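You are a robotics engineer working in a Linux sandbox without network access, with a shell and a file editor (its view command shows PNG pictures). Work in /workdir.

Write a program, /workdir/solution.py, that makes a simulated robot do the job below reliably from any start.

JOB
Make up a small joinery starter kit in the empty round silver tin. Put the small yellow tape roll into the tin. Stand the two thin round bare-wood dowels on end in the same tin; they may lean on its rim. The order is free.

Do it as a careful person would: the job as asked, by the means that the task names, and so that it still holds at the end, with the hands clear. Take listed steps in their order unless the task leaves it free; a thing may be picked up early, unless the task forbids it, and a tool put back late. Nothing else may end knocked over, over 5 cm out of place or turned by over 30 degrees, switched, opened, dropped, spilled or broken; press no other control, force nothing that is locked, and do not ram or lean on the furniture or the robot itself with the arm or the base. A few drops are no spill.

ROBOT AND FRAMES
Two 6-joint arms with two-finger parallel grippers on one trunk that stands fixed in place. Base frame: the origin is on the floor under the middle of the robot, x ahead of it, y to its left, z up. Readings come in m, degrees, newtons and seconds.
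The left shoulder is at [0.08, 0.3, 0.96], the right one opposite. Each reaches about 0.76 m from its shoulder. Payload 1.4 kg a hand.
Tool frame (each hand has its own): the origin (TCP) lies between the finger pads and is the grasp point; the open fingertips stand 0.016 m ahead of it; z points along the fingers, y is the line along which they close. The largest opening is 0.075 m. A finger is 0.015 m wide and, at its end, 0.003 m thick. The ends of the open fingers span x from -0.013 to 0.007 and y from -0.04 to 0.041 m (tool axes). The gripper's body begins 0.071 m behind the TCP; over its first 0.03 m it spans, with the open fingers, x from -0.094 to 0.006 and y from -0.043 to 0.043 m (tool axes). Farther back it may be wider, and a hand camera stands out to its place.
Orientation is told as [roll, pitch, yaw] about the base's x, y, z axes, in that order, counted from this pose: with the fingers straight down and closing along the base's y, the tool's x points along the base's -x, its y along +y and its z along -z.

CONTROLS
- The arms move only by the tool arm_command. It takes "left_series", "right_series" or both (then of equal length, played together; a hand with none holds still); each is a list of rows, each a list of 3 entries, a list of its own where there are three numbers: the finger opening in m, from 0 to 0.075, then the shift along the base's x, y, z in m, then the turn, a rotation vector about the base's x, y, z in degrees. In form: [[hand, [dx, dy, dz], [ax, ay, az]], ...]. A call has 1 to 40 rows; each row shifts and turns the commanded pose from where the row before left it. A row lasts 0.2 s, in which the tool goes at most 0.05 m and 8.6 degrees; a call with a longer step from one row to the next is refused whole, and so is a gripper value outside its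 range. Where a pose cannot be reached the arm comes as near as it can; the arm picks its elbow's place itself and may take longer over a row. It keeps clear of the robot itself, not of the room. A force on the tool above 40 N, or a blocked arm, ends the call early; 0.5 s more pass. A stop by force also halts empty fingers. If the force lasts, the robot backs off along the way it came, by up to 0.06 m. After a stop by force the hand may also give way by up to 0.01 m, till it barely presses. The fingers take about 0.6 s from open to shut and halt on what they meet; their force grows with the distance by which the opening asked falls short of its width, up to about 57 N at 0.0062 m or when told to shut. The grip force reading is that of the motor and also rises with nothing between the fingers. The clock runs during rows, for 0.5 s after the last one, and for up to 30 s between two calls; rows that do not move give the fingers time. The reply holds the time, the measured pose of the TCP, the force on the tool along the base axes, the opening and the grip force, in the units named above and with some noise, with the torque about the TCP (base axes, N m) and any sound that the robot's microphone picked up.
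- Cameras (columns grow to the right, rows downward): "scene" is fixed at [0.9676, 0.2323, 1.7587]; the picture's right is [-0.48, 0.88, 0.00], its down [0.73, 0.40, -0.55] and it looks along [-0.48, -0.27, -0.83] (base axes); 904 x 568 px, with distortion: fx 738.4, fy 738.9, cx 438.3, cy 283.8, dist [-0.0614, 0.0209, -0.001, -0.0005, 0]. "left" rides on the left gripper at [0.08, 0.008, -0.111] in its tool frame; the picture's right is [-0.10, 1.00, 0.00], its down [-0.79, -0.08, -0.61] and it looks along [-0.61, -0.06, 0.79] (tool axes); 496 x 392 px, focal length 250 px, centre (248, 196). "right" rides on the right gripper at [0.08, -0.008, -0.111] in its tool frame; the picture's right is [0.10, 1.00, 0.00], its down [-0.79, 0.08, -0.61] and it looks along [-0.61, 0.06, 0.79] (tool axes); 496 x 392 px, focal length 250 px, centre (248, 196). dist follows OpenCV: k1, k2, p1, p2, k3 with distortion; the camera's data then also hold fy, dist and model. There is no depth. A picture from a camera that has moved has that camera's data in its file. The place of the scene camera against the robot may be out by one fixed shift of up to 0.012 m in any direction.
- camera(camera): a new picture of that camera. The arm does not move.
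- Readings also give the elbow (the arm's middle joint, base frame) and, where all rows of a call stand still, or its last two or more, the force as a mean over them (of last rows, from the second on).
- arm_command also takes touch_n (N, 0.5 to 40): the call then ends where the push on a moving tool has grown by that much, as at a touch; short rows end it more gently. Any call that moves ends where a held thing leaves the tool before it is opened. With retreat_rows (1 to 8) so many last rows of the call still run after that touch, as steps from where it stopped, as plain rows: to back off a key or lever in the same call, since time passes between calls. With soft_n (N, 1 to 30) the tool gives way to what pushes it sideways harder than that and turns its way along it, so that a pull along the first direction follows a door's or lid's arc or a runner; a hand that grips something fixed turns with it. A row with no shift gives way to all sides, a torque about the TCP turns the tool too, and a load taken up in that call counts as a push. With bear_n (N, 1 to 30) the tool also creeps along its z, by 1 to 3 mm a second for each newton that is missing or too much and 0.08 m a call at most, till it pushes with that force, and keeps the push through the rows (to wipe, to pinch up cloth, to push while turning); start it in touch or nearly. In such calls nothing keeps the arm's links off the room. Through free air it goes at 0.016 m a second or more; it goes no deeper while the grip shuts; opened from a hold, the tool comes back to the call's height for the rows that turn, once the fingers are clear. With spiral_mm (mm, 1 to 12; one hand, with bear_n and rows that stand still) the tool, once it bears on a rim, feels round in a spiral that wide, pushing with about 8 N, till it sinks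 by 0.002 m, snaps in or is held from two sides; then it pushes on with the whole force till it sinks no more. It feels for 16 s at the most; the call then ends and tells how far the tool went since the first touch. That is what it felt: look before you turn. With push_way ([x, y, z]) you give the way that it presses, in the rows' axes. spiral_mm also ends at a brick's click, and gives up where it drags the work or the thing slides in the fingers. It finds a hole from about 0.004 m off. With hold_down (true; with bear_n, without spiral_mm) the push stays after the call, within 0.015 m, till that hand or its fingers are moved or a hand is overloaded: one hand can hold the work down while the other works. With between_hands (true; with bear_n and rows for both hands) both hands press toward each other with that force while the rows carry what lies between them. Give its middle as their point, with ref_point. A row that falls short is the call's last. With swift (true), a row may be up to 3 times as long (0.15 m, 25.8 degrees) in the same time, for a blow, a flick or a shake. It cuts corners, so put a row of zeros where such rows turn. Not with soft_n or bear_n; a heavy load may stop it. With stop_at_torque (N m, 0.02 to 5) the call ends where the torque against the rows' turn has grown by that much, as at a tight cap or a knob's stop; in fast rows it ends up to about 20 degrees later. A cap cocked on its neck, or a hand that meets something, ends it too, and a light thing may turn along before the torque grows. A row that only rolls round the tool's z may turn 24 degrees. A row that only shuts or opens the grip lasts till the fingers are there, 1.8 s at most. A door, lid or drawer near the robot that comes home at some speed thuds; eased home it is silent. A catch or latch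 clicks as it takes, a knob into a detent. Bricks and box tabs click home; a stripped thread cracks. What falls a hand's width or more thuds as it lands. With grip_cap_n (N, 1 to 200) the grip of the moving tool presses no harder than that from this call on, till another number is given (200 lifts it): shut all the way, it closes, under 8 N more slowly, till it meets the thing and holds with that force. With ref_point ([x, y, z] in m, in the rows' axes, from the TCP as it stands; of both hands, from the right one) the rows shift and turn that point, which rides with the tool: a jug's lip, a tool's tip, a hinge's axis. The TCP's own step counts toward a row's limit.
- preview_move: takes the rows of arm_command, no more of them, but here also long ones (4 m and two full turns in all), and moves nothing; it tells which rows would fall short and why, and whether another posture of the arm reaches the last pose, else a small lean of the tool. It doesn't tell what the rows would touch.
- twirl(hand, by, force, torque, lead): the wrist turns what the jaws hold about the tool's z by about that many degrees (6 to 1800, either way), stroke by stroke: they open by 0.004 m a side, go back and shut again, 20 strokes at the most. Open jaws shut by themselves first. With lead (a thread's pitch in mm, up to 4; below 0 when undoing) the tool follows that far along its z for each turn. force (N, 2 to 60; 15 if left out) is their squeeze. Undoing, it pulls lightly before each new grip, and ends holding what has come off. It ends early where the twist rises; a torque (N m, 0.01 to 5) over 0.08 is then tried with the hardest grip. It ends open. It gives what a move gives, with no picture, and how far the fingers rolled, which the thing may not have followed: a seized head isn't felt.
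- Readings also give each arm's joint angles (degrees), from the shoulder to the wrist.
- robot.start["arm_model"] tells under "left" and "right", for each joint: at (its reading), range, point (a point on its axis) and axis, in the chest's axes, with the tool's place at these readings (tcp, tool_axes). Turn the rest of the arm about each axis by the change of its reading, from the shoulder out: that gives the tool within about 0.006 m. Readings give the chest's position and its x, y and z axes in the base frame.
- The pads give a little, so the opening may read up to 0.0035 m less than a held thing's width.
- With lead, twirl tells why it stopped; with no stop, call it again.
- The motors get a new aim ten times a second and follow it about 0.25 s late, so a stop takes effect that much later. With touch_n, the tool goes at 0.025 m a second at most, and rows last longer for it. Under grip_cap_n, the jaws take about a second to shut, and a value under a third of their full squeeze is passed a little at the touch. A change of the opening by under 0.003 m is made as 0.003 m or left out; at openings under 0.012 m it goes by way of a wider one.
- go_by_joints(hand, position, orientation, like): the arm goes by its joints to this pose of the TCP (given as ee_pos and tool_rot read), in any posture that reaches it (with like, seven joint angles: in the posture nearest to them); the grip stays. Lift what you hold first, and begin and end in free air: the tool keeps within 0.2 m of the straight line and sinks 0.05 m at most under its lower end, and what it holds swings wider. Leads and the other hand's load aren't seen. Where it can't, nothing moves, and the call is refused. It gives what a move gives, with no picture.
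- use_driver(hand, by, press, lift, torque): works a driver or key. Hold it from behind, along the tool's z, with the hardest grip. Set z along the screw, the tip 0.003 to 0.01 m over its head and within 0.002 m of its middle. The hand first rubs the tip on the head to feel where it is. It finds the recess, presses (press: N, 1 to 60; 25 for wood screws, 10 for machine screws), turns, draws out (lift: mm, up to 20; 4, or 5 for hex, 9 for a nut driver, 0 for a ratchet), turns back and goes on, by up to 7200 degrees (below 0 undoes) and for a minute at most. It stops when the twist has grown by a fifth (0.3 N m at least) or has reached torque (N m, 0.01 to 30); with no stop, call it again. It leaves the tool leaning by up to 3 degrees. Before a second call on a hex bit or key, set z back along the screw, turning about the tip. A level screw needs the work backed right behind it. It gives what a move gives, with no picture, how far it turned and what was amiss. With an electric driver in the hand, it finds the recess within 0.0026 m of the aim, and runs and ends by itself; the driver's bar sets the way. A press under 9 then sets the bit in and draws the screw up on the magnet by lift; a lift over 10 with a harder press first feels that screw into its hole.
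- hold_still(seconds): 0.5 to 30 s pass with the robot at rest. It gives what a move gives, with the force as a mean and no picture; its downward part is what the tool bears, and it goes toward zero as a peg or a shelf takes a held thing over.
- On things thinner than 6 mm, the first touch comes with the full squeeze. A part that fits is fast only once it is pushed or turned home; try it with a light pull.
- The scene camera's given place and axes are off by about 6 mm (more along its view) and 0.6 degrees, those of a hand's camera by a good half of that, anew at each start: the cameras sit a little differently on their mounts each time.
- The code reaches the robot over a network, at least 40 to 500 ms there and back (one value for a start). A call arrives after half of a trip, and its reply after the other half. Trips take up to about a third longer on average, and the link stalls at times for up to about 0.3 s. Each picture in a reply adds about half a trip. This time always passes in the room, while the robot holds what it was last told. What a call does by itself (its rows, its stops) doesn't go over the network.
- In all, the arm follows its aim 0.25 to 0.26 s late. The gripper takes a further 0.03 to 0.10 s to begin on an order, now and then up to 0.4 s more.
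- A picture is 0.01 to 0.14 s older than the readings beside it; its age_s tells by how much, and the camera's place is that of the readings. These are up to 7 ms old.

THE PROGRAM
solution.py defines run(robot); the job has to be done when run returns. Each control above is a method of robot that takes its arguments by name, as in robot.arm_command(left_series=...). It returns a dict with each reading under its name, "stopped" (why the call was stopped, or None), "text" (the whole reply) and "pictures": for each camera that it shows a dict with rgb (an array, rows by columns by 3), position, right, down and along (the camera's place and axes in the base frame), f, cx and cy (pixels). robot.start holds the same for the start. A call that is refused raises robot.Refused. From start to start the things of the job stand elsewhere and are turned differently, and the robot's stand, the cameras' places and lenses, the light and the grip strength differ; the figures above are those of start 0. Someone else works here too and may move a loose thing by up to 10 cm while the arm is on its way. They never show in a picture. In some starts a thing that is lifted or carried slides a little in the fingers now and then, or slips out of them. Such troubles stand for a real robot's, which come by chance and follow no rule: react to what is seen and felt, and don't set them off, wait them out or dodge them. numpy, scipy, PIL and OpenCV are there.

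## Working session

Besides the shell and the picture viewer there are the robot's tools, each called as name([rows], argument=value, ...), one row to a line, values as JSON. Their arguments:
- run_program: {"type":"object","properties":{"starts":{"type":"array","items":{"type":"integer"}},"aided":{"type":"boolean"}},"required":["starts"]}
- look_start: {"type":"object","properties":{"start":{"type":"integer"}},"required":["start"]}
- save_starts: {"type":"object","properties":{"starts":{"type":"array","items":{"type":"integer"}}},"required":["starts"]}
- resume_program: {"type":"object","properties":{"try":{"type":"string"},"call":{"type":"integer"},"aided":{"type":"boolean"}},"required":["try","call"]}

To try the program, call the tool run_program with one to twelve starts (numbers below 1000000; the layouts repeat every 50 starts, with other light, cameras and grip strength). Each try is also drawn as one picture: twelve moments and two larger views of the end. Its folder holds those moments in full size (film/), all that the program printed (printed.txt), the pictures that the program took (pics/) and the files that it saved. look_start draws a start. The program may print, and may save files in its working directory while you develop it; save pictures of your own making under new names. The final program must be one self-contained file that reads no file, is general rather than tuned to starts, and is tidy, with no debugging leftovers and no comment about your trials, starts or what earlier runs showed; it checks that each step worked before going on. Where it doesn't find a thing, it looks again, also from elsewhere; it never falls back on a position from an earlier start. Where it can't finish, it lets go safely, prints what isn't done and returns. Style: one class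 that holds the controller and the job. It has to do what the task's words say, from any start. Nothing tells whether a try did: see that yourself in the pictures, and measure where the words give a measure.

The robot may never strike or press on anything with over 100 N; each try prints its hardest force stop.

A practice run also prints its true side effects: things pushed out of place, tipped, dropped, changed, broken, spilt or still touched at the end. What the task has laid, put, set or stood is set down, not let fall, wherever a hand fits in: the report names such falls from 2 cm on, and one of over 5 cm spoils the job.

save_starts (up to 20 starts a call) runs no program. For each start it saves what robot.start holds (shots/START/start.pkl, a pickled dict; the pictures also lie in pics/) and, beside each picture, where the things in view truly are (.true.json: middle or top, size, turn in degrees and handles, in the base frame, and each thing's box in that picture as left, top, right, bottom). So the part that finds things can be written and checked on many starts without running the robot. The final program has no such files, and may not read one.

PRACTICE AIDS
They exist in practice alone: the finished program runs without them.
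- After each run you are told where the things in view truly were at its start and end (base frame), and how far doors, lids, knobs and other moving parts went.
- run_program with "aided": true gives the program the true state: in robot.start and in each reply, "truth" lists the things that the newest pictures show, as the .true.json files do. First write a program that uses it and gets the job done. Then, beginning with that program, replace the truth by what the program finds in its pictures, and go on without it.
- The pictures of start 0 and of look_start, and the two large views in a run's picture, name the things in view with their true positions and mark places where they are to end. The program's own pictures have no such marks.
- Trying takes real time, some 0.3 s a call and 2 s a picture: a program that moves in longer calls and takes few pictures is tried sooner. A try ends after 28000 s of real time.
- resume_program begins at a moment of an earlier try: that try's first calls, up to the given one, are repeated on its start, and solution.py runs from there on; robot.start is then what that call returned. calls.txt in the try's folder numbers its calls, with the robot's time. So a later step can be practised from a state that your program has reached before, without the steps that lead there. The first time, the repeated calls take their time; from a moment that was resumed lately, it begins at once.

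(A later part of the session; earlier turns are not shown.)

```bash
cd /workdir; sed -n 1,420p solution.py
```

```text
"""Puts a tape roll into a tin and stands two dowels in it.

Each arm first calibrates itself against the grain of the bench. Things are then found by fitting
their shapes to the pictures, and each grasp is planned together with the way of setting down.
Lengths are in metres and angles in degrees; a pose is a pair of a place and a matrix of axes.
"""
from types import SimpleNamespace as Record

import cv2
import numpy as np
from scipy.optimize import least_squares
from scipy.spatial.transform import Rotation

SIDES = ('left', 'right')
UP = np.array([0.0, 0.0, 1.0])
TOOL_DOWN = np.diag([-1.0, 1.0, -1.0])

BENCH_HEIGHT = 0.88
TIN_RADIUS, TIN_INSIDE, TIN_HEIGHT, TIN_FLOOR = 0.045, 0.0435, 0.075, 0.004
TAPE_RADIUS, TAPE_HOLE, TAPE_HEIGHT = 0.031, 0.016, 0.019
DOWEL_RADIUS, DOWEL_LENGTH = 0.005, 0.14


# ---------------------------------------------------------------- geometry and kinematics

def length(vectors):
    return np.linalg.norm(vectors, axis=-1)


def unit(vectors):
    return vectors / np.maximum(length(vectors), 1e-9)[..., None]


def grid(*values):
    """All combinations of the values, one flat array for each argument."""
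    return [a.ravel() for a in np.meshgrid(*values, indexing='ij')]


def heading(degrees):
    """Level unit vectors."""
    angle = np.radians(degrees)
    return np.stack([np.cos(angle), np.sin(angle), np.zeros_like(angle)], -1)


def about(index, degrees):
    """Rotation matrices about the x, y or z axis."""
    angle = np.radians(np.asarray(degrees, float))
    i, j = (index + 1) % 3, (index + 2) % 3
    out = np.zeros(angle.shape + (3, 3))
    out[..., index, index] = 1.0
    out[..., i, i] = out[..., j, j] = np.cos(angle)
    out[..., j, i] = np.sin(angle)
    out[..., i, j] = -np.sin(angle)
    return out


def turn(vector):
    """Rotation matrices from rotation vectors."""
    return Rotation.from_rotvec(vector, degrees=True).as_matrix()


def turn_between(before, after):
    return Rotation.from_matrix(after @ np.swapaxes(before, -1, -2)).as_rotvec(degrees=True)


def carry(points, place, axes):
    """Points that ride with a pose, or with each of many poses, in the base frame."""
    return place[..., None, :] + points @ np.swapaxes(axes, -1, -2)


def apply(axes, vectors):
    return np.einsum('...ij,...j->...i', axes, vectors)


def gap_to_rod(points, start, end):
    """Distance of points from a line segment."""
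    run = end - start
    share = np.clip(((points - start) * run).sum(-1) / (run * run).sum(-1), 0, 1)
    return length(points - start - share[..., None] * run)


MOVING_JOINTS = [0, 1, 3, 4, 5, 6]
SQUARE_POSTURE = np.array([0.0, 0.0, 0.0, 90.0, 0.0, 90.0, 0.0])
HAND_MASS = np.array([-0.04, 0.0, -0.10])
TOOL_AHEAD = np.array([[0.0, 0.0, 1.0], [0.0, 1.0, 0.0], [-1.0, 0.0, 0.0]])


def build_arm(model, chest):
    """Link lengths and joint ranges, counted from the posture with the forearm and tool ahead.

    The joints are yaw, shoulder, elbow, pitch, swing and roll.
    """
    spin, shift, points, axes = np.eye(3), np.array(chest, float), [], []
    for k in MOVING_JOINTS:
        point, axis = np.array(model['point'][k]), unit(np.array(model['axis'][k]))
        points.append(spin @ point + shift)
        axes.append(spin @ axis)
        step = turn(axis * (SQUARE_POSTURE[k] - model['at'][k]))
        shift, spin = shift + spin @ (point - step @ point), spin @ step
    sign = np.sign([axis[i] for axis, i in zip(axes, (2, 1, 1, 1, 2, 0))])
    ends = (np.array(model['range']).T - SQUARE_POSTURE)[:, MOVING_JOINTS] * sign
    base = np.array([points[0][0], points[0][1], points[1][2]])
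    wrist = np.array([points[4][0], base[1], points[5][2]])
    return Record(base=base, links=np.diff([base, *points[1:4], wrist], axis=0) * [1, 0, 1],
                  tool=(spin @ model['tcp'] + shift - wrist) * [1, 0, 1],
                  low=ends.min(0), high=ends.max(0), tilt=np.eye(3), offset=np.zeros(6), flex=np.zeros(6))


def forward(arm, joints):
    """The tool's place and axes, and the places of shoulder, elbow, forearm's end and wrist."""
    yaw = arm.tilt @ about(2, joints[..., 0])
    frames = [yaw] + [yaw @ about(1, joints[..., 1:k].sum(-1)) for k in (2, 3, 4)]
    chain = arm.base + np.cumsum([frame @ link for frame, link in zip(frames, arm.links)], axis=0)
    hand = frames[-1] @ about(2, joints[..., 4]) @ about(0, joints[..., 5])
    return chain[-1] + hand @ arm.tool, hand @ TOOL_AHEAD, chain


def inverse(arm, place, axes):
    """The joints for tool poses, and their room to the nearest limit (below 0: out of reach)."""
    hand = arm.tilt.T @ axes @ TOOL_AHEAD.T
    wrist = (place - arm.base) @ arm.tilt - hand @ arm.tool
    yaw = np.degrees(np.arctan2(wrist[..., 1], wrist[..., 0]))
    local = about(2, -yaw) @ hand
    pitch = np.arctan2(-local[..., 2, 0], local[..., 0, 0])
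    swing = np.arcsin(np.clip(local[..., 1, 0], -1, 1))
    roll = np.arctan2(-local[..., 1, 2], local[..., 1, 1])
    inner, upper, fore, outer = (complex(link[0], -link[2]) for link in arm.links)
    goal = length(wrist[..., :2]) - 1j * wrist[..., 2] - inner - outer * np.exp(1j * pitch)
    cosine = (abs(goal) ** 2 - abs(upper) ** 2 - abs(fore) ** 2) / (2 * abs(upper * fore))
    bend = np.arccos(np.clip(cosine, -1, 1))
    elbow = bend - np.angle(fore / upper)
    shoulder = np.angle(goal / (upper + fore * np.exp(1j * elbow)))
    joints = np.stack([yaw, *np.degrees([shoulder, elbow, pitch - shoulder - elbow, swing, roll])], -1)
    return joints, np.where(abs(cosine) < 1, joint_room(arm, joints), -90.0)


def levers(arm, joints):
    """The lever of the hand's weight about each joint."""
    place, axes, _ = forward(arm, joints[..., None, :] + np.eye(7, 6, -1))
    height = (place + axes @ HAND_MASS)[..., 2]
    return np.degrees(height[..., :1] - height[..., 1:])


def joint_error(arm, joints):
    """How far the true joint angles lie from those that are read."""
    return arm.offset + arm.flex * levers(arm, joints)


def joint_room(arm, joints):
    """Degrees to the nearest joint limit or to the stretched elbow, by the true and the read angles."""
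    both = np.stack([joints, joints - arm.offset])
    bend = both[..., 2] + np.degrees(np.arctan2(arm.links[1][2], arm.links[1][0])
                                     - np.arctan2(arm.links[2][2], arm.links[2][0]))
    return np.minimum(np.minimum(both - arm.low, arm.high - both).min(-1), bend - 12.0).min(0)


# ---------------------------------------------------------------- cameras and calibration

MAP_CELL = 0.00125
MAP_X, MAP_Y = np.arange(0.28, 0.90, MAP_CELL), np.arange(-0.58, 0.58, MAP_CELL)


def make_view(name, picture):
    axes = Rotation.from_matrix(np.array([picture[k] for k in ('right', 'down', 'along')]).T)
    return Record(name=name, rgb=np.ascontiguousarray(picture['rgb']),
                  place=np.array(picture['position'], float), axes=axes.as_matrix(),
                  focal=np.array([picture['f'], picture.get('fy', picture['f'])], float),
                  centre=np.array([picture['cx'], picture['cy']]) - 0.5,
                  dist=np.array(picture.get('dist', np.zeros(5)), float))


def project(view, points):
    local = (points - view.place) @ view.axes
    x, y = np.moveaxis(np.clip(local[..., :2] / np.maximum(local[..., 2:], 1e-3), -1.5, 1.5), -1, 0)
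    if view.dist.any():
        k1, k2, p1, p2, k3 = view.dist
        r2 = x * x + y * y
        gain = 1 + r2 * (k1 + r2 * (k2 + r2 * k3))
        x, y = (x * gain + 2 * p1 * x * y + p2 * (r2 + 2 * x * x),
                y * gain + 2 * p2 * x * y + p1 * (r2 + 2 * y * y))
    return np.stack([x, y], -1) * view.focal + view.centre


def in_picture(view, pixels, border=1):
    return ((pixels > border) & (pixels < np.array(view.rgb.shape[1::-1]) - 1 - border)).all(-1)


def sample(image, pixels):
    """Image values at pixels of any array shape."""
    flat = pixels.reshape(-1, 2).astype(np.float32)
    padded = np.pad(flat, ((0, 1024 - len(flat) % 1024), (0, 0))).reshape(-1, 1024, 2)
    values = cv2.remap(image, padded, None, cv2.INTER_LINEAR, borderMode=cv2.BORDER_REPLICATE)
    return values.reshape((-1,) + image.shape[2:])[:len(flat)].reshape(pixels.shape[:-1] + image.shape[2:])


def meet_level(place, rays, height):
    return place + rays * ((height - place[..., 2]) / rays[..., 2])[..., None]


def map_points(height, stride=1):
    x, y = np.meshgrid(MAP_X[::stride], MAP_Y[::stride], indexing='ij')
    return np.stack([x, y, np.full_like(x, height)], -1)


def blur(image, sigma):
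    return cv2.GaussianBlur(image, (0, 0), sigma)


def grain_map(view, height):
    """The bench seen from straight above, reduced to its grain, and where that is valid."""
    points = map_points(height)
    pixels = project(view, points)
    rgb = sample(view.rgb, pixels).astype(np.float32)
    grey, away = rgb.mean(-1), points - view.place
    valid = in_picture(view, pixels) & (length(away[..., :2]) < -2.2 * away[..., 2])
    valid = cv2.erode((valid & (grey > 60) & (rgb[..., 2] < 250)).astype(np.float32), np.ones((5, 5)))

    def mean(values, sigma):
        return blur(values * valid, sigma) / (blur(valid, sigma) + 1e-6)

    grain = mean(np.log(grey + 8), 0.8) - mean(np.log(grey + 8), 5)
    return grain / np.sqrt(mean(grain ** 2, 12) + 1e-4) * valid, valid


def match_grain(view, reference, height, reach):
    """Bench points as a view has them, as the reference has them, and how sharply each is fixed."""
    grain, valid = grain_map(view, height)
    padded, half, found = np.pad(reference, reach), 14, []
    whole = cv2.blur(valid, (2 * half + 1,) * 2) > 0.9
    for i, j in np.argwhere(whole[half:-half:12, half:-half:12]) * 12 + half:
        window = padded[i - half:i + half + 2 * reach + 1, j - half:j + half + 2 * reach + 1]
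        fit = cv2.matchTemplate(window, grain[i - half:i + half + 1, j - half:j + half + 1],
                                cv2.TM_CCOEFF_NORMED)
        a, b = np.unravel_index(fit.argmax(), fit.shape)
        if fit[a, b] < 0.35 or not (0 < a < 2 * reach and 0 < b < 2 * reach):
            continue
        peak = fit[a - 1:a + 2, b - 1:b + 2].astype(float)
        mixed = (peak[0, 2] + peak[2, 0] - peak[0, 0] - peak[2, 2]) / 4
        sharp = np.array([[-np.diff(peak[:, 1], 2)[0], mixed], [mixed, -np.diff(peak[1], 2)[0]]])
        if np.linalg.eigvalsh(sharp)[0] > 1e-3:
            slope = np.array([peak[2, 1] - peak[0, 1], peak[1, 2] - peak[1, 0]]) / 2
            shift = np.clip(np.linalg.solve(sharp, slope), -1, 1) + [a - reach, b - reach]
            here = np.array([MAP_X[i], MAP_Y[j], height])
            found.append((here, here + np.append(shift * MAP_CELL, 0),
                          np.linalg.cholesky(sharp / np.trace(sharp)).T))
    return [np.array(column) for column in zip(*found)] if len(found) >= 20 else None


def tie_to_scene(view, scene, reference, height):
    """Pairs of rays, of a hand camera and of the scene camera, that meet on the bench; or None."""
    trial = Record(**vars(view))
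    for reach in (36, 8, 3):
        matches = match_grain(trial, reference, height, reach)
        if matches is None:
            return None
        if reach > 10:
            agree = cv2.estimateAffine2D(matches[0][:, :2] * 1e3, matches[1][:, :2] * 1e3,
                                         ransacReprojThreshold=4, maxIters=5000)[1].ravel() > 0
            matches = [column[agree] for column in matches]
        here, there, weight = matches
        rays = (here - trial.place) @ trial.axes

        def misfit(x):
            hits = meet_level(view.place + x[:3], rays @ (turn(x[3:]) @ view.axes).T, height)
            return np.concatenate([apply(weight, (hits - there)[:, :2]).ravel() / 0.0005, x[:3] / 0.02, x[3:] / 5])

        best = least_squares(misfit, np.zeros(6), loss='soft_l1', x_scale=[0.005] * 3 + [1] * 3)
        trial.place, trial.axes = view.place + best.x[:3], turn(best.x[3:]) @ view.axes
    good = np.flatnonzero(length(best.fun[:-6].reshape(-1, 2)) < 1.5)
    if len(good) < max(25, 0.6 * len(rays)):
        return None
    good = good[np.linspace(0, len(good) - 1, 60).astype(int)]
    return Record(rays=rays[good], scene_rays=(there[good] - scene.place) @ scene.axes, weight=weight[good])


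USUAL_FLEX = np.array([0.0, 1.4, 0.8, 1.4, 5.5, 4.0])
FINGER_TIPS = np.array([[0.0067, -0.039, 0.0137], [0.0067, 0.039, 0.0137]])


def find_finger_tips(views, mount):
    """Rays to the tips of the open fingers, which stand dark before the changing bench; or None."""
    grey = np.percentile([view.rgb.mean(-1) for view in views], 60, axis=0).astype(np.float32)
    camera = Record(**{**vars(views[0]), 'place': mount[0], 'axes': mount[1]})
    rays = []
    for u, v in project(camera, FINGER_TIPS).astype(int):
        window = cv2.resize(grey[v - 24:v + 32, u - 24:u + 24], None, fx=4, fy=4, interpolation=cv2.INTER_CUBIC)
        dark = window < (np.percentile(window[-40:], 10) + np.median(window[:60])) / 2
        labels = cv2.connectedComponents(dark.astype(np.uint8))[1]
        rows, columns = np.nonzero(labels == np.bincount(labels[-1], dark[-1]).argmax())
        if rows.min() < 2:
            return None
        tip = (np.array([columns[rows < rows.min() + 8].mean(), rows.min()]) + 0.5) / 4 - 0.5
        rays.append((tip + [u - 24, v - 24] - camera.centre) / camera.focal)
    return np.array(rays)


def solve_calibration(given, scene, views):
    """The true arms, scene camera and bench height that fit the ties, and each view's error.

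    An arm may be off in its joint zeros, its camera's mount and the place and tilt of its base,
    and its joints flex under the weight of the hand.
    """
    per_arm = [1.0, 1.0, 1.0, 3.0, 2.0, 3.0] + [0.004] * 3 + [0.3] * 3 + [0.008] * 3 + [0.4, 0.8]
    spread = np.array([0.008] * 3 + [0.5] * 3 + [0.02] + [0.1, 0.5, 0.5, 2.0, 2.0, 2.0] + per_arm * 2)
    data = {}
    for side in SIDES:
        own = [view for view in views if view.name == side]
        joints = np.array([view.read[side] for view in own])
        data[side] = Record(views=own, joints=joints, levers=levers(given[side], joints),
                            tips=find_finger_tips(own, given[side].mount),
                            **{key: np.array([getattr(view.tie, key) for view in own])
                               for key in ('rays', 'scene_rays', 'weight')})

    def unpack(x):
        x, arms = x * spread, {}
        for side, y in zip(SIDES, x[13:].reshape(2, -1)):
            arm = given[side]
            arms[side] = Record(**{**vars(arm), 'offset': y[:6], 'flex': USUAL_FLEX + x[7:13],
                                   'mount': (arm.mount[0] + y[6:9], turn(y[9:12]) @ arm.mount[1]),
                                   'base': arm.base + y[12:15], 'tilt': turn([y[15], y[16], 0.0])})
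        return Record(scene=(scene.place + x[:3], turn(x[3:6]) @ scene.axes), bench=BENCH_HEIGHT + x[6], arms=arms)

    def misses(fit, side):
        arm, seen = fit.arms[side], data[side]
        place, axes, _ = forward(arm, seen.joints + arm.offset + arm.flex * seen.levers)
        rays = seen.rays @ np.swapaxes(axes @ arm.mount[1], 1, 2)
        here = meet_level((place + axes @ arm.mount[0])[:, None], rays, fit.bench)
        there = meet_level(fit.scene[0], seen.scene_rays @ fit.scene[1].T, fit.bench)
        return apply(seen.weight, (here - there)[..., :2])

    def misfit(x):
        fit, parts = unpack(x), [x]
        for side in SIDES:
            parts.append(misses(fit, side).ravel() / 0.002)
            if data[side].tips is not None:
                tips = (FINGER_TIPS - fit.arms[side].mount[0]) @ fit.arms[side].mount[1]
                parts.append((tips[:, :2] / tips[:, 2:] - data[side].tips).ravel() / 0.0015)
        return np.concatenate(parts)

    result = unpack(least_squares(misfit, np.zeros(len(spread)), loss='soft_l1', f_scale=1.5).x)
    for side in SIDES:
        for view, miss in zip(data[side].views, misses(result, side)):
            view.error = np.sqrt((miss ** 2).mean())
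    return result


# ---------------------------------------------------------------- finding things
# A thing is given by the two ends of its axis.

FINGER_PROFILE = np.array([[0.016, -0.005, 0.003], [-0.018, -0.039, 0.007], [-0.037, -0.062, 0.0145],
                           [-0.050, -0.094, 0.020], [-0.071, -0.094, 0.020]])
FINGER_FRONT = 0.007
RING = heading(np.arange(0.0, 360.0, 7.5))


def finger_edges(opening, sign, depths):
    """The four long edges of a finger; the profile gives depth, back edge and thickness."""
    back, thick = (np.interp(-depths, -FINGER_PROFILE[:, 0], FINGER_PROFILE[:, k]) for k in (1, 2))
    return np.array([np.stack(np.broadcast_arrays(x, sign * (opening / 2 + y), depths), -1)
                     for x in (back, FINGER_FRONT) for y in (0.0, thick)])


def robot_parts(arm, joints, opening):
    """An arm and its hand as convex parts, each given by its corners."""
    place, axes, chain = forward(arm, joints)
    corners = np.stack(grid(*[[-1.0, 1.0]] * 3), -1)
    hand = [finger_edges(opening, sign, FINGER_PROFILE[k:k + 2, 0]).reshape(-1, 3)
            for sign in (-1, 1) for k in range(len(FINGER_PROFILE) - 1)]
    hand += [middle + corners * half for middle, half in
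             [([-0.046, 0.0, -0.08], [0.052, 0.045, 0.009]), ([-0.044, 0.0, -0.135], [0.036, 0.036, 0.05]),
              ([0.05, 0.0, -0.118], [0.055, 0.02, 0.012])]]
    return ([carry(part, place, axes) for part in hand]
            + [np.vstack([a + 0.035 * corners, b + 0.035 * corners]) for a, b in zip(chain, chain[1:])])


def add_colours(view):
    """Colour measures for the searches. Where glare clips the red of wood, it is estimated from green and blue."""
    logs = np.log(blur(view.rgb.astype(np.float32), 0.6) + 10)
    red, yellow = logs[..., 0] - logs[..., 1], logs[..., 1] - logs[..., 2]
    glare = blur((view.rgb[..., 0] > 252).astype(np.float32), 0.8)
    plain = (glare < 0.01) & (logs[..., 0] > 5.2) & (yellow > 0.1)
    ratio = np.median(red[plain] / yellow[plain]) if plain.any() else 0.35
    restored = red + glare * np.clip(ratio * yellow - red, 0, None)
    view.contrast = 1 - 0.6 * blur(glare, 2)
    view.light = logs.mean(-1)
    view.red = np.maximum(red - yellow, -0.3)
    view.yellow = np.clip((yellow - 1.2 * np.abs(red) - 0.1) / 0.5, 0, 1.3)
    view.warmth = red + yellow
    view.wood = (2.5 * restored + yellow) * (1 - np.clip((yellow - 0.75 * np.abs(red) - 0.45) / 0.3, 0, 1))
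    view.orange = 3 * red - 0.6 * yellow
    view.bright = np.percentile(view.light, 80)


def free_part(view, parts):
    """The part of a picture that the parts of the robot leave free."""
    free = np.ones(view.rgb.shape[:2], np.float32)
    for part in parts:
        if ((part - view.place) @ view.axes[:, 2]).min() > 0.03:
            cv2.fillConvexPoly(free, cv2.convexHull(project(view, part).round().astype(np.int32)), 0)
    return cv2.erode(free, np.ones((5, 5)), borderValue=0)


def visible(view, points, tin=None):
    """Which points show in the picture, past the robot and the wall of the tin."""
    seen = sample(view.free, project(view, points)) > 0.5
    if tin is not None:
        ray, start = view.place - points, points - tin
        rise = np.clip((TIN_HEIGHT - start[..., 2]) / np.maximum(ray[..., 2], 1e-3), 0, 1)
        start, ray = start[..., :2], ray[..., :2] * rise[..., None] + 1e-6
        inside = length(start) < TIN_RADIUS
        seen &= np.where(inside, length(start + ray) < TIN_INSIDE - 0.002,
                         (rise == 0) | (gap_to_rod(np.zeros(2), start, start + ray) > TIN_RADIUS))
    return seen


def pooled(parts, views):
    """Mean of (values, weights) pairs, held down where little was seen."""
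    total = sum((values * weights).mean(-1) for values, weights in parts)
    return total / np.maximum(sum(weights.mean(-1) for _, weights in parts), 0.3 + 0.15 * len(views))
```

```bash
cd /workdir; sed -n 420,800p solution.py
```

```text
def dowel_score(views, ends, tin):
    """How well rods match bars of bare wood that end with them: up to 1.

    Wood is warmer than the bench, and neither dark nor red.
    In front of the tin, which mirrors the roll, it is the more orange of the two.
    """
    start, axis = ends[:, None, 0], unit(ends[:, None, 1] - ends[:, None, 0])
    line = start + axis * np.linspace(0.004, DOWEL_LENGTH - 0.004, 18)[:, None]
    outward = axis * np.array([-1.0, 1.0])[:, None]
    drum = tin + np.vstack([RING * 0.048, RING * 0.048 + TIN_HEIGHT * UP])
    sides, tips = [], []
    for view in views:
        outline = cv2.convexHull(project(view, drum).astype(np.int32))
        backed = cv2.fillConvexPoly(np.zeros_like(view.light), outline, 1)
        mixed = np.where(backed > 0, view.orange, view.wood)

        def wood(points, image=mixed):
            return sample(image, project(view, points))

        sight = unit(ends.mean(1, keepdims=True) - view.place)
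        across = unit(np.cross(axis, sight)) * DOWEL_RADIUS
        steps = np.array([wood(line + 0.6 * k * across) - wood(line + 1.45 * k * across) for k in (-1, 1)])
        steps = np.tanh(steps / 0.15 / wood(line, view.contrast))
        redder = wood(line, view.red) - np.maximum(*[wood(line + k * across, view.red) for k in (-2, 2)])
        wrong = np.clip(np.maximum((redder - 0.07) / 0.1, (view.bright - wood(line, view.light) - 1.0) / 0.3), 0, 1)
        slant = (axis * sight).sum(-1, keepdims=True)
        weight = np.minimum(length(np.cross(axis, sight)) / 0.45, 1)
        sides.append((0.6 * steps.min(0) + 0.4 * steps.mean(0) - wrong * (1 - wood(line, backed)),
                      weight * visible(view, line, tin)))
        edge = ends + outward * DOWEL_RADIUS * np.minimum(abs(slant) / np.sqrt(1.001 - slant ** 2), 2)
        step = sum(wood(edge - k * outward) - wood(edge + k * outward) for k in (0.0015, 0.003, 0.007)) / 3
        tips.append((np.tanh(step / 0.2 / wood(edge, view.contrast)),
                     weight * visible(view, edge + 0.004 * outward, tin)))
    return 0.7 * pooled(sides, views) + 0.3 * pooled(tips, views)


def tape_score(views, ends, tin=None):
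    """How well rolls match the outline and hole of a yellow patch: up to 1."""
    centres, axes = ends.mean(1, keepdims=True), unit(np.diff(ends, axis=1))
    first = unit(np.cross(axes, [0.8, 0.6, 0.01]))
    spokes = RING[:, :1] * first + RING[:, 1:2] * np.cross(axes, first)
    parts = []
    for view in views:
        def yellow(points):
            return sample(view.yellow, project(view, points))

        top = axes * np.sign(((view.place - centres) * axes).sum(-1, keepdims=True)) * TAPE_HEIGHT / 2
        facing = ((view.place - centres - spokes * TAPE_RADIUS) * spokes).sum(-1, keepdims=True) > 0
        rim = centres + np.where(facing, -top, top) + spokes * TAPE_RADIUS
        outline = sum(yellow(rim - k * spokes) - yellow(rim + k * spokes) for k in (0.001, 0.0025, 0.006)) / 3
        parts.append((outline, visible(view, rim, tin)))
        hole = centres + top + spokes * (TAPE_HOLE + 0.0015)
        inner = sum(yellow(hole + k * spokes) - yellow(hole - k * spokes) for k in (0.001, 0.0025, 0.006)) / 3
        parts.append((inner, 0.7 * visible(view, hole, tin)))
    return pooled(parts, views)


def tin_score(views, ends, tin=None):
    """How well upright tins match a rim and a base: up to 1."""
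    parts = []
    for view in views:
        def step(image, points, gap):
            return sample(image, project(view, points + gap * RING)) - sample(image, project(view, points - gap * RING))

        rim = ends[:, 1:] + RING * (TIN_RADIUS + TIN_INSIDE) / 2
        steps = [(step(view.light, rim, k), step(view.warmth, rim, k)) for k in (0.0015, 0.003, 0.006)]
        edge = sum(np.tanh(np.hypot(np.maximum(light, -0.3 * light), warmth) / 0.35) for light, warmth in steps) / 3
        parts.append((edge, visible(view, rim, tin)))
        base = ends[:, :1] + RING * TIN_RADIUS
        facing = (unit(view.place - base) * RING).sum(-1) > 0.1
        edge = sum(np.tanh(step(view.light, base, k) / 0.25) for k in (0.0015, 0.004)) / 2
        parts.append((edge, 0.5 * facing * visible(view, base, tin)))
    return pooled(parts, views)


SCORES = {'tin': tin_score, 'tape': tape_score, 'dowel': dowel_score}
FOUND = {'tin': 0.58, 'tape': 0.22, 'dowel': 0.47}


def fit(kind, views, ends, shifts, turns=(), tin=None, stiffness=0.002):
    """Fits a thing to the views by a narrowing random search along shifts and turns of given spread.

    The stiffness holds it at the given ends where the views leave it free.
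    """
    basis = np.array([[*shift, 0, 0, 0] for shift in shifts] + [[0, 0, 0, *spin] for spin in turns])
    rng, middle = np.random.default_rng(0), ends.mean(0)
    best, spread = np.zeros(len(basis)), np.ones(len(basis))
    for _ in range(4 + len(basis)):
        trials = np.vstack([best, best + spread * rng.normal(size=(50 * len(basis), len(basis)))])
        moves = trials @ basis
        moved = carry(ends - middle, middle + moves[:, :3], turn(moves[:, 3:]))
        values = SCORES[kind](views, moved, tin)
        order = np.argsort(stiffness * length(trials) - values)
        best, spread = trials[order[0]], np.maximum(trials[order[:len(order) // 10]].std(0), 0.45 * spread)
    return Record(ends=moved[order[0]], score=values[order[0]], found=values[order[0]] > FOUND[kind])


def fit_resting(kind, views, ends, spread, tin=None):
    """Fits a thing that stays on its level."""
    return fit(kind, views, ends, spread * np.eye(3)[:2], [600 * spread * UP] * (kind == 'dowel'), tin)


def resting(kind, x, y, level, yaw=0.0):
    """The ends of a thing that rests on a level, a dowel on its side."""
    if kind == 'dowel':
        return np.array([x, y, level + DOWEL_RADIUS]) + np.array([[-0.5], [0.5]]) * DOWEL_LENGTH * heading(yaw)
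    return np.array([[x, y, level], [x, y, level + (TIN_HEIGHT if kind == 'tin' else TAPE_HEIGHT)]])


def fused_map(views, feature, height, tin):
    """A colour measure on a level plane, less its surroundings, as a mean over the views."""
    points = map_points(height, 2)
    total, weight = 0.0, 1.0
    for view in views:
        away = points - view.place
        seen = (visible(view, points, tin) & (length(away[..., :2]) < -2.5 * away[..., 2])).astype(np.float32)
        values = sample(getattr(view, feature), project(view, points))
        total = total + seen * np.clip(values - blur(values * seen, 20) / (blur(seen, 20) + 1e-6), -0.4, 0.4)
        weight = weight + seen
    return total / weight


def search(kind, views, bench, tin=None, count=5):
    """Things of a kind that rest anywhere on the bench, fitted, the best first."""
    feature, height = {'tin': ('light', TIN_HEIGHT), 'tape': ('yellow', TAPE_HEIGHT),
                       'dowel': ('wood', DOWEL_RADIUS)}[kind]
    image = fused_map(views, feature, bench + height, tin)
    offsets = np.stack(np.meshgrid(*[np.arange(-36, 37) * 2 * MAP_CELL] * 2, indexing='ij'), -1)
    radius = length(offsets)

    def mean(region):
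        return cv2.filter2D(image, -1, (region / region.sum()).astype(np.float32))

    headings = np.arange(0.0, 180.0, 5.0)
    if kind == 'dowel':
        responses = []
        for angle in headings:
            along, across = np.moveaxis(offsets @ about(2, angle)[:2, :2], -1, 0)
            halves = [abs(along - k * DOWEL_LENGTH / 4) < DOWEL_LENGTH / 4 for k in (-1, 1)]
            cores = [mean(half & (abs(across) < 0.0035)) for half in halves]
            flanks = [mean((abs(along) < DOWEL_LENGTH / 2) & (abs(across - k) < 0.003)) for k in (-0.011, 0.011)]
            beyond = mean((abs(abs(along) - DOWEL_LENGTH / 2 - 0.012) < 0.007) & (abs(across) < 0.0035))
            responses.append(np.minimum(*cores) - np.maximum(np.maximum(*flanks), beyond))
    elif kind == 'tape':
        responses = [mean((radius > TAPE_HOLE) & (radius < TAPE_RADIUS)) - mean(abs(radius - 0.048) < 0.006)]
    else:
        responses = [mean(abs(radius - TIN_RADIUS - 0.005) < 0.004) - mean(abs(radius - TIN_RADIUS + 0.006) < 0.004)]
    response, which, found = np.max(responses, 0), np.argmax(responses, 0), []
    for _ in range(count):
        i, j = np.unravel_index(response.argmax(), response.shape)
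        ends = resting(kind, MAP_X[2 * i], MAP_Y[2 * j], bench, headings[which[i, j]])
        found.append(fit_resting(kind, views, ends, 0.003, tin))
        response[gap_to_rod(map_points(bench, 2), *ends) < (0.013 if kind == 'dowel' else 0.03)] = -1
    return distinct(found, 0.008 if kind == 'dowel' else 0.05)


def distinct(fits, apart):
    """The fits that count as found, the best first, without those that lie along a better one."""
    kept = []
    for one in sorted(fits, key=lambda one: -one.score):
        line = np.linspace(*one.ends, 7)
        if one.found and all(np.median(gap_to_rod(line, *other.ends)) > apart for other in kept):
            kept.append(one)
    return kept


def best_fit(kind, views, trials, tin):
    """The best of many trial ends, fitted freely."""
    values = np.concatenate([SCORES[kind](views, part, tin) for part in np.array_split(trials, 8)])
    return fit(kind, views, trials[values.argmax()], 0.002 * np.eye(3), 2.5 * np.eye(3), tin, 0.01)


def painted_out(view, ends):
    """A view as it would be without a dowel."""
    across = 1.4 * DOWEL_RADIUS * unit(np.cross(ends[1] - ends[0], ends[0] - view.place))
    line = ends + [[-0.004], [0.004]] * unit(ends[1] - ends[0])
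    corners = project(view, np.vstack([line + across, line[::-1] - across])).round().astype(np.int32)
    mask = cv2.fillConvexPoly(np.zeros(view.free.shape, np.uint8), corners, 1)
    view = Record(**{**vars(view), 'rgb': cv2.inpaint(view.rgb, mask, 3, cv2.INPAINT_TELEA)})
    add_colours(view)
    return view


def search_standing(views, tin):
    """The dowels that stand in the tin, the best first."""
    def disc(step):
        points = np.stack(grid(*[np.arange(-0.039, 0.04, step)] * 2, [0.0]), -1)
        return points[length(points) < TIN_INSIDE - DOWEL_RADIUS + 0.002]

    feet, rims = tin + TIN_FLOOR * UP + disc(0.0097)[:, None], tin + TIN_HEIGHT * UP + disc(0.0043)
    trials = np.stack(np.broadcast_arrays(feet, feet + DOWEL_LENGTH * unit(rims - feet)), -2).reshape(-1, 2, 3)
    found = []
    for _ in range(2):
        one = best_fit('dowel', views, trials, tin)
        if not one.found:
            break
        found.append(one)
        views = [painted_out(view, one.ends) for view in views]
    return found


def search_inside(views, tin):
    """The best fit of a roll that lies or leans in the tin."""
    flat = fit_resting('tape', views, resting('tape', *tin[:2], tin[2] + TIN_FLOOR), 0.007, tin)
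    x, y, tilt, yaw = grid(*[np.arange(-0.024, 0.025, 0.006)] * 2, [30.0, 50, 70, 90], np.arange(0.0, 360, 15))
    axes = about(2, yaw) @ about(1, tilt) @ UP
    middle = tin + np.stack([x, y, TIN_FLOOR + TAPE_RADIUS * length(axes[:, :2]) + TAPE_HEIGHT / 2 * axes[:, 2]], -1)
    trials = middle[:, None] + axes[:, None] * [[-TAPE_HEIGHT / 2], [TAPE_HEIGHT / 2]]
    leaning = best_fit('tape', views, trials[np.hypot(x, y) < 0.025], tin)
    return leaning if leaning.score > flat.score + 0.08 else flat


def search_gripped(views, place, axes, tin):
    """The best fit of a dowel that may have swung round or slid in the fingers, its far end first."""
    angle, far, depth = grid(np.arange(-110.0, 111, 2.5), np.arange(0.07, 0.139, 0.005), [0.002, 0.007, 0.012])
    along = about(1, angle) @ UP
    trials = depth[:, None, None] * UP + along[:, None] * np.stack([far, far - DOWEL_LENGTH], 1)[..., None]
    return best_fit('dowel', views, carry(trials.reshape(-1, 3), place, axes).reshape(-1, 2, 3), tin)


def find_edge(views, bench):
    """The x of the bench's front edge: from there on the views agree on the grain."""
    total, squares, count = 0.0, 0.0, 0.0
    for view in views:
        grain, valid = grain_map(view, bench)
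        grain = blur(grain, 1.0)
        total, squares, count = total + grain, squares + grain ** 2, count + valid
    agreement = blur(total ** 2 - squares, 4) / (blur(np.maximum(count - 1, 1) * squares, 4) + 1e-3)
    return MAP_X[np.argmax(np.median(agreement[:, abs(MAP_Y) < 0.4], axis=1) > 0.3)]


def find_clutter(views, bench, edge, known):
    """Maps of the distance to bulky things and to any things that hide the light bench top, but for known rods."""
    points, shades = map_points(bench, 2), []
    for view in views:
        away = points - view.place
        seen = visible(view, points) & (length(away[..., :2]) < -2.2 * away[..., 2])
        if seen.any():
            light = sample(view.light - 2 * np.clip(view.red, 0, None), project(view, points))
            shades.append(np.where(seen, light - np.percentile(light[seen], 75), -9.0))
    shades = np.sort(shades, axis=0)
    shade = np.take_along_axis(shades, -1 - (shades > -9).sum(0, keepdims=True) // 3, 0)[0]
    dark = (shade < -0.5) & (points[..., 0] > edge + 0.02)
    for start, end, radius in known:
        dark &= gap_to_rod(points[..., :2], start[:2], end[:2] + 1e-6) > radius + 0.02
    maps = []
    for size in (11, 2):
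        mask = cv2.morphologyEx(dark.astype(np.uint8), cv2.MORPH_OPEN, np.ones((size, size)))
        outside, inside = (cv2.distanceTransform(part, cv2.DIST_L2, 5) for part in (1 - mask, mask))
        maps.append(cv2.resize(outside - inside, (len(MAP_Y), len(MAP_X))) * 2 * MAP_CELL)
    return maps


# ---------------------------------------------------------------- room to move

CLUTTER_HEIGHT, TRANSIT_FLOOR = 0.125, 0.06
ALL_CLUTTER = np.full((len(MAP_X), len(MAP_Y)), -1.0, np.float32)
HAND_BODY = np.array([[x, y, -0.086, 0.021] for x in (-0.085, -0.06, -0.035, -0.01) for y in (-0.03, 0.0, 0.03)]
                     + [[-0.044, 0.0, z, 0.038] for z in (-0.12, -0.15)]
                     + [[x, 0.0, -0.115, 0.015] for x in (0.01, 0.035, 0.06)]
                     + [[0.086, y, -0.119, 0.018] for y in (-0.012, 0.012)])
LINK_RADIUS, ARM_MARGIN = 0.05, 0.035


def balls(centres, radius):
    centres = np.reshape(centres, (-1, 3))
    return np.column_stack([centres, np.full(len(centres), radius)])


def hand_balls(opening):
    """Balls that stand for the hand, as rows of x, y, z and radius in the tool frame."""
    edges = np.array([finger_edges(opening, sign, np.linspace(0.016, -0.071, 12)) for sign in (-1, 1)])
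    faces = [edges[:, 1, 3:] * share + edges[:, 3, 3:] * (1 - share) for share in (0.25, 0.5, 0.75)]
    return np.vstack([balls(edges, 0.0), balls(faces, 0.0), HAND_BODY])


def arm_balls(arm, joints, riding):
    """Centres and radii of the balls of the links and of those that ride with the tool."""
    place, axes, chain = forward(arm, joints)
    links = [chain[k] + share * (chain[k + 1] - chain[k]) for k, share in
             [(0, 0.5), (1, 0.0), (1, 0.25), (1, 0.5), (1, 0.75), (2, 0.0), (2, 1.0)]]
    return (np.concatenate([np.stack(links, -2), carry(riding[:, :3], place, axes)], -2),
            np.concatenate([np.full(len(links), LINK_RADIUS), riding[:, 3]]))


def arm_rods(arm, joints):
    """Rods of start, end and radius that enclose an arm and its hand."""
    place, axes, chain = forward(arm, joints)
    tip, body, lens = carry(np.array([[0.0, 0.0, -0.02], [-0.044, 0.0, -0.09], [0.07, 0.0, -0.115]]), place, axes)
    line = [*chain, body, tip]
    return [(a, b, LINK_RADIUS + ARM_MARGIN) for a, b in [*zip(line, line[1:]), (body, lens)]]


def read_map(image, points):
    return sample(image, (points[..., 1::-1] - [MAP_Y[0], MAP_X[0]]) / MAP_CELL)


def gaps(world, points):
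    """The distance of points from the nearest thing on or above the bench."""
    out = np.maximum(read_map(world.clutter, points), points[..., 2] - world.bench - CLUTTER_HEIGHT)
    for top, radius in world.drums:
        out = np.minimum(out, np.maximum(length((points - top)[..., :2]) - radius, points[..., 2] - top[2]))
    for start, end, radius in world.rods:
        out = np.minimum(out, gap_to_rod(points, start, end) - radius)
    return out


def clearance(world, arm, joints, riding, floor=TRANSIT_FLOOR):
    """The least distance of an arm from the things about it and from a level over the bench."""
    centres, radii = arm_balls(arm, joints, riding)
    above = np.maximum(centres[..., 2] - world.bench - floor, world.edge - centres[..., 0])
    return (np.minimum(gaps(world, centres), above) - radii).min(-1)


def plan_path(world, arm, start, end, riding, rng, margin=0.025):
    """Joint angles along a way that is short and keeps clear, or None."""
    place = forward(arm, np.array([start, end]))[0]
    share = np.linspace(0, 1, 12 + int(length(place[1] - place[0]) / 0.03 + abs(end - start).max() / 8))[:, None]
    straight = start + share * (end - start)
    direct = clearance(world, arm, straight, riding)
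    wanted = np.minimum(margin, np.minimum(direct[0] + 0.1 * share[:, 0], direct[-1] + 0.1 * share[::-1, 0]) - 0.003)
    if (direct >= wanted).all():
        return straight
    for spread in (12.0, 25.0, 40.0):
        swerve = rng.normal(size=(60, 1, 6)) * spread
        paths = straight + swerve * np.sin(np.pi * share).clip(0) ** 0.7
        paths = paths[joint_room(arm, paths[:, 1:-1]).min(-1) > 1.0]
        if len(paths):
            lack = (wanted - clearance(world, arm, paths, riding)).max(-1).clip(0)
            best = np.argmin(length(np.diff(forward(arm, paths)[0], axis=1)).sum(-1) + 60 * lack)
            if lack[best] < 0.008:
                return paths[best]
    return None


def viewpoints(arm, targets, rng, distances, steep):
    """Random postures in which the hand camera sees targets past the fingers, and its places."""
    count, away = len(targets), targets - arm.base
    yaw = np.degrees(np.arctan2(away[:, 1], away[:, 0])) + rng.uniform(-70, 70, count)
    axes = about(2, yaw) @ about(1, -rng.uniform(0, 90, count)) @ TOOL_DOWN @ about(2, rng.uniform(-110, 110, count))
    lens = targets - axes @ unit(np.array([-0.25, 0.0, 1.0])) * rng.uniform(*distances, (count, 1))
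    joints, room = inverse(arm, lens - axes @ arm.mount[0], axes)
    sight = unit(targets - lens)
    good = (room > 6) & (sight[:, 2] < -steep) & (joints[:, 1] > -35)
    return joints[good], lens[good]


# ---------------------------------------------------------------- ways to take and to set down

HOVER, EASY_REACH = 0.095, 0.61
OPENING = {'tin': 0.03, 'tape': 0.04, 'dowel': 0.03}
WIDTH = {'tin': TIN_RADIUS - TIN_INSIDE, 'tape': 0.018, 'dowel': 2 * DOWEL_RADIUS}


def shortfall(room, wanted):
    return np.clip(1 - room / wanted, 0, None) ** 2


def hand_axes(yaw, lean, pitch):
    """The fingers pitched along their flat side from straight down, leant to one finger and turned."""
    return about(2, yaw) @ about(0, lean) @ about(1, -pitch) @ TOOL_DOWN


def lowest(riding, axes):
    """The height of the lowest of the balls over the TCP."""
    return (axes[..., 2, :] @ riding[:, :3].T - riding[:, 3]).min(-1)


def bench_cost(world, place, axes):
    """The cost of bringing the hand, but for the ends of its fingers, near the bench."""
    hand = hand_balls(0.03)
    room = place[:, 2] + lowest(hand[hand[:, 2] < -0.03], axes) - world.bench
    return np.where(room > 0.006, 3 * shortfall(room, 0.025), np.inf)


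def way_up(rise, swerve):
    return rise * UP + np.clip(rise / 0.03 - 1, 0, 1) * swerve
```

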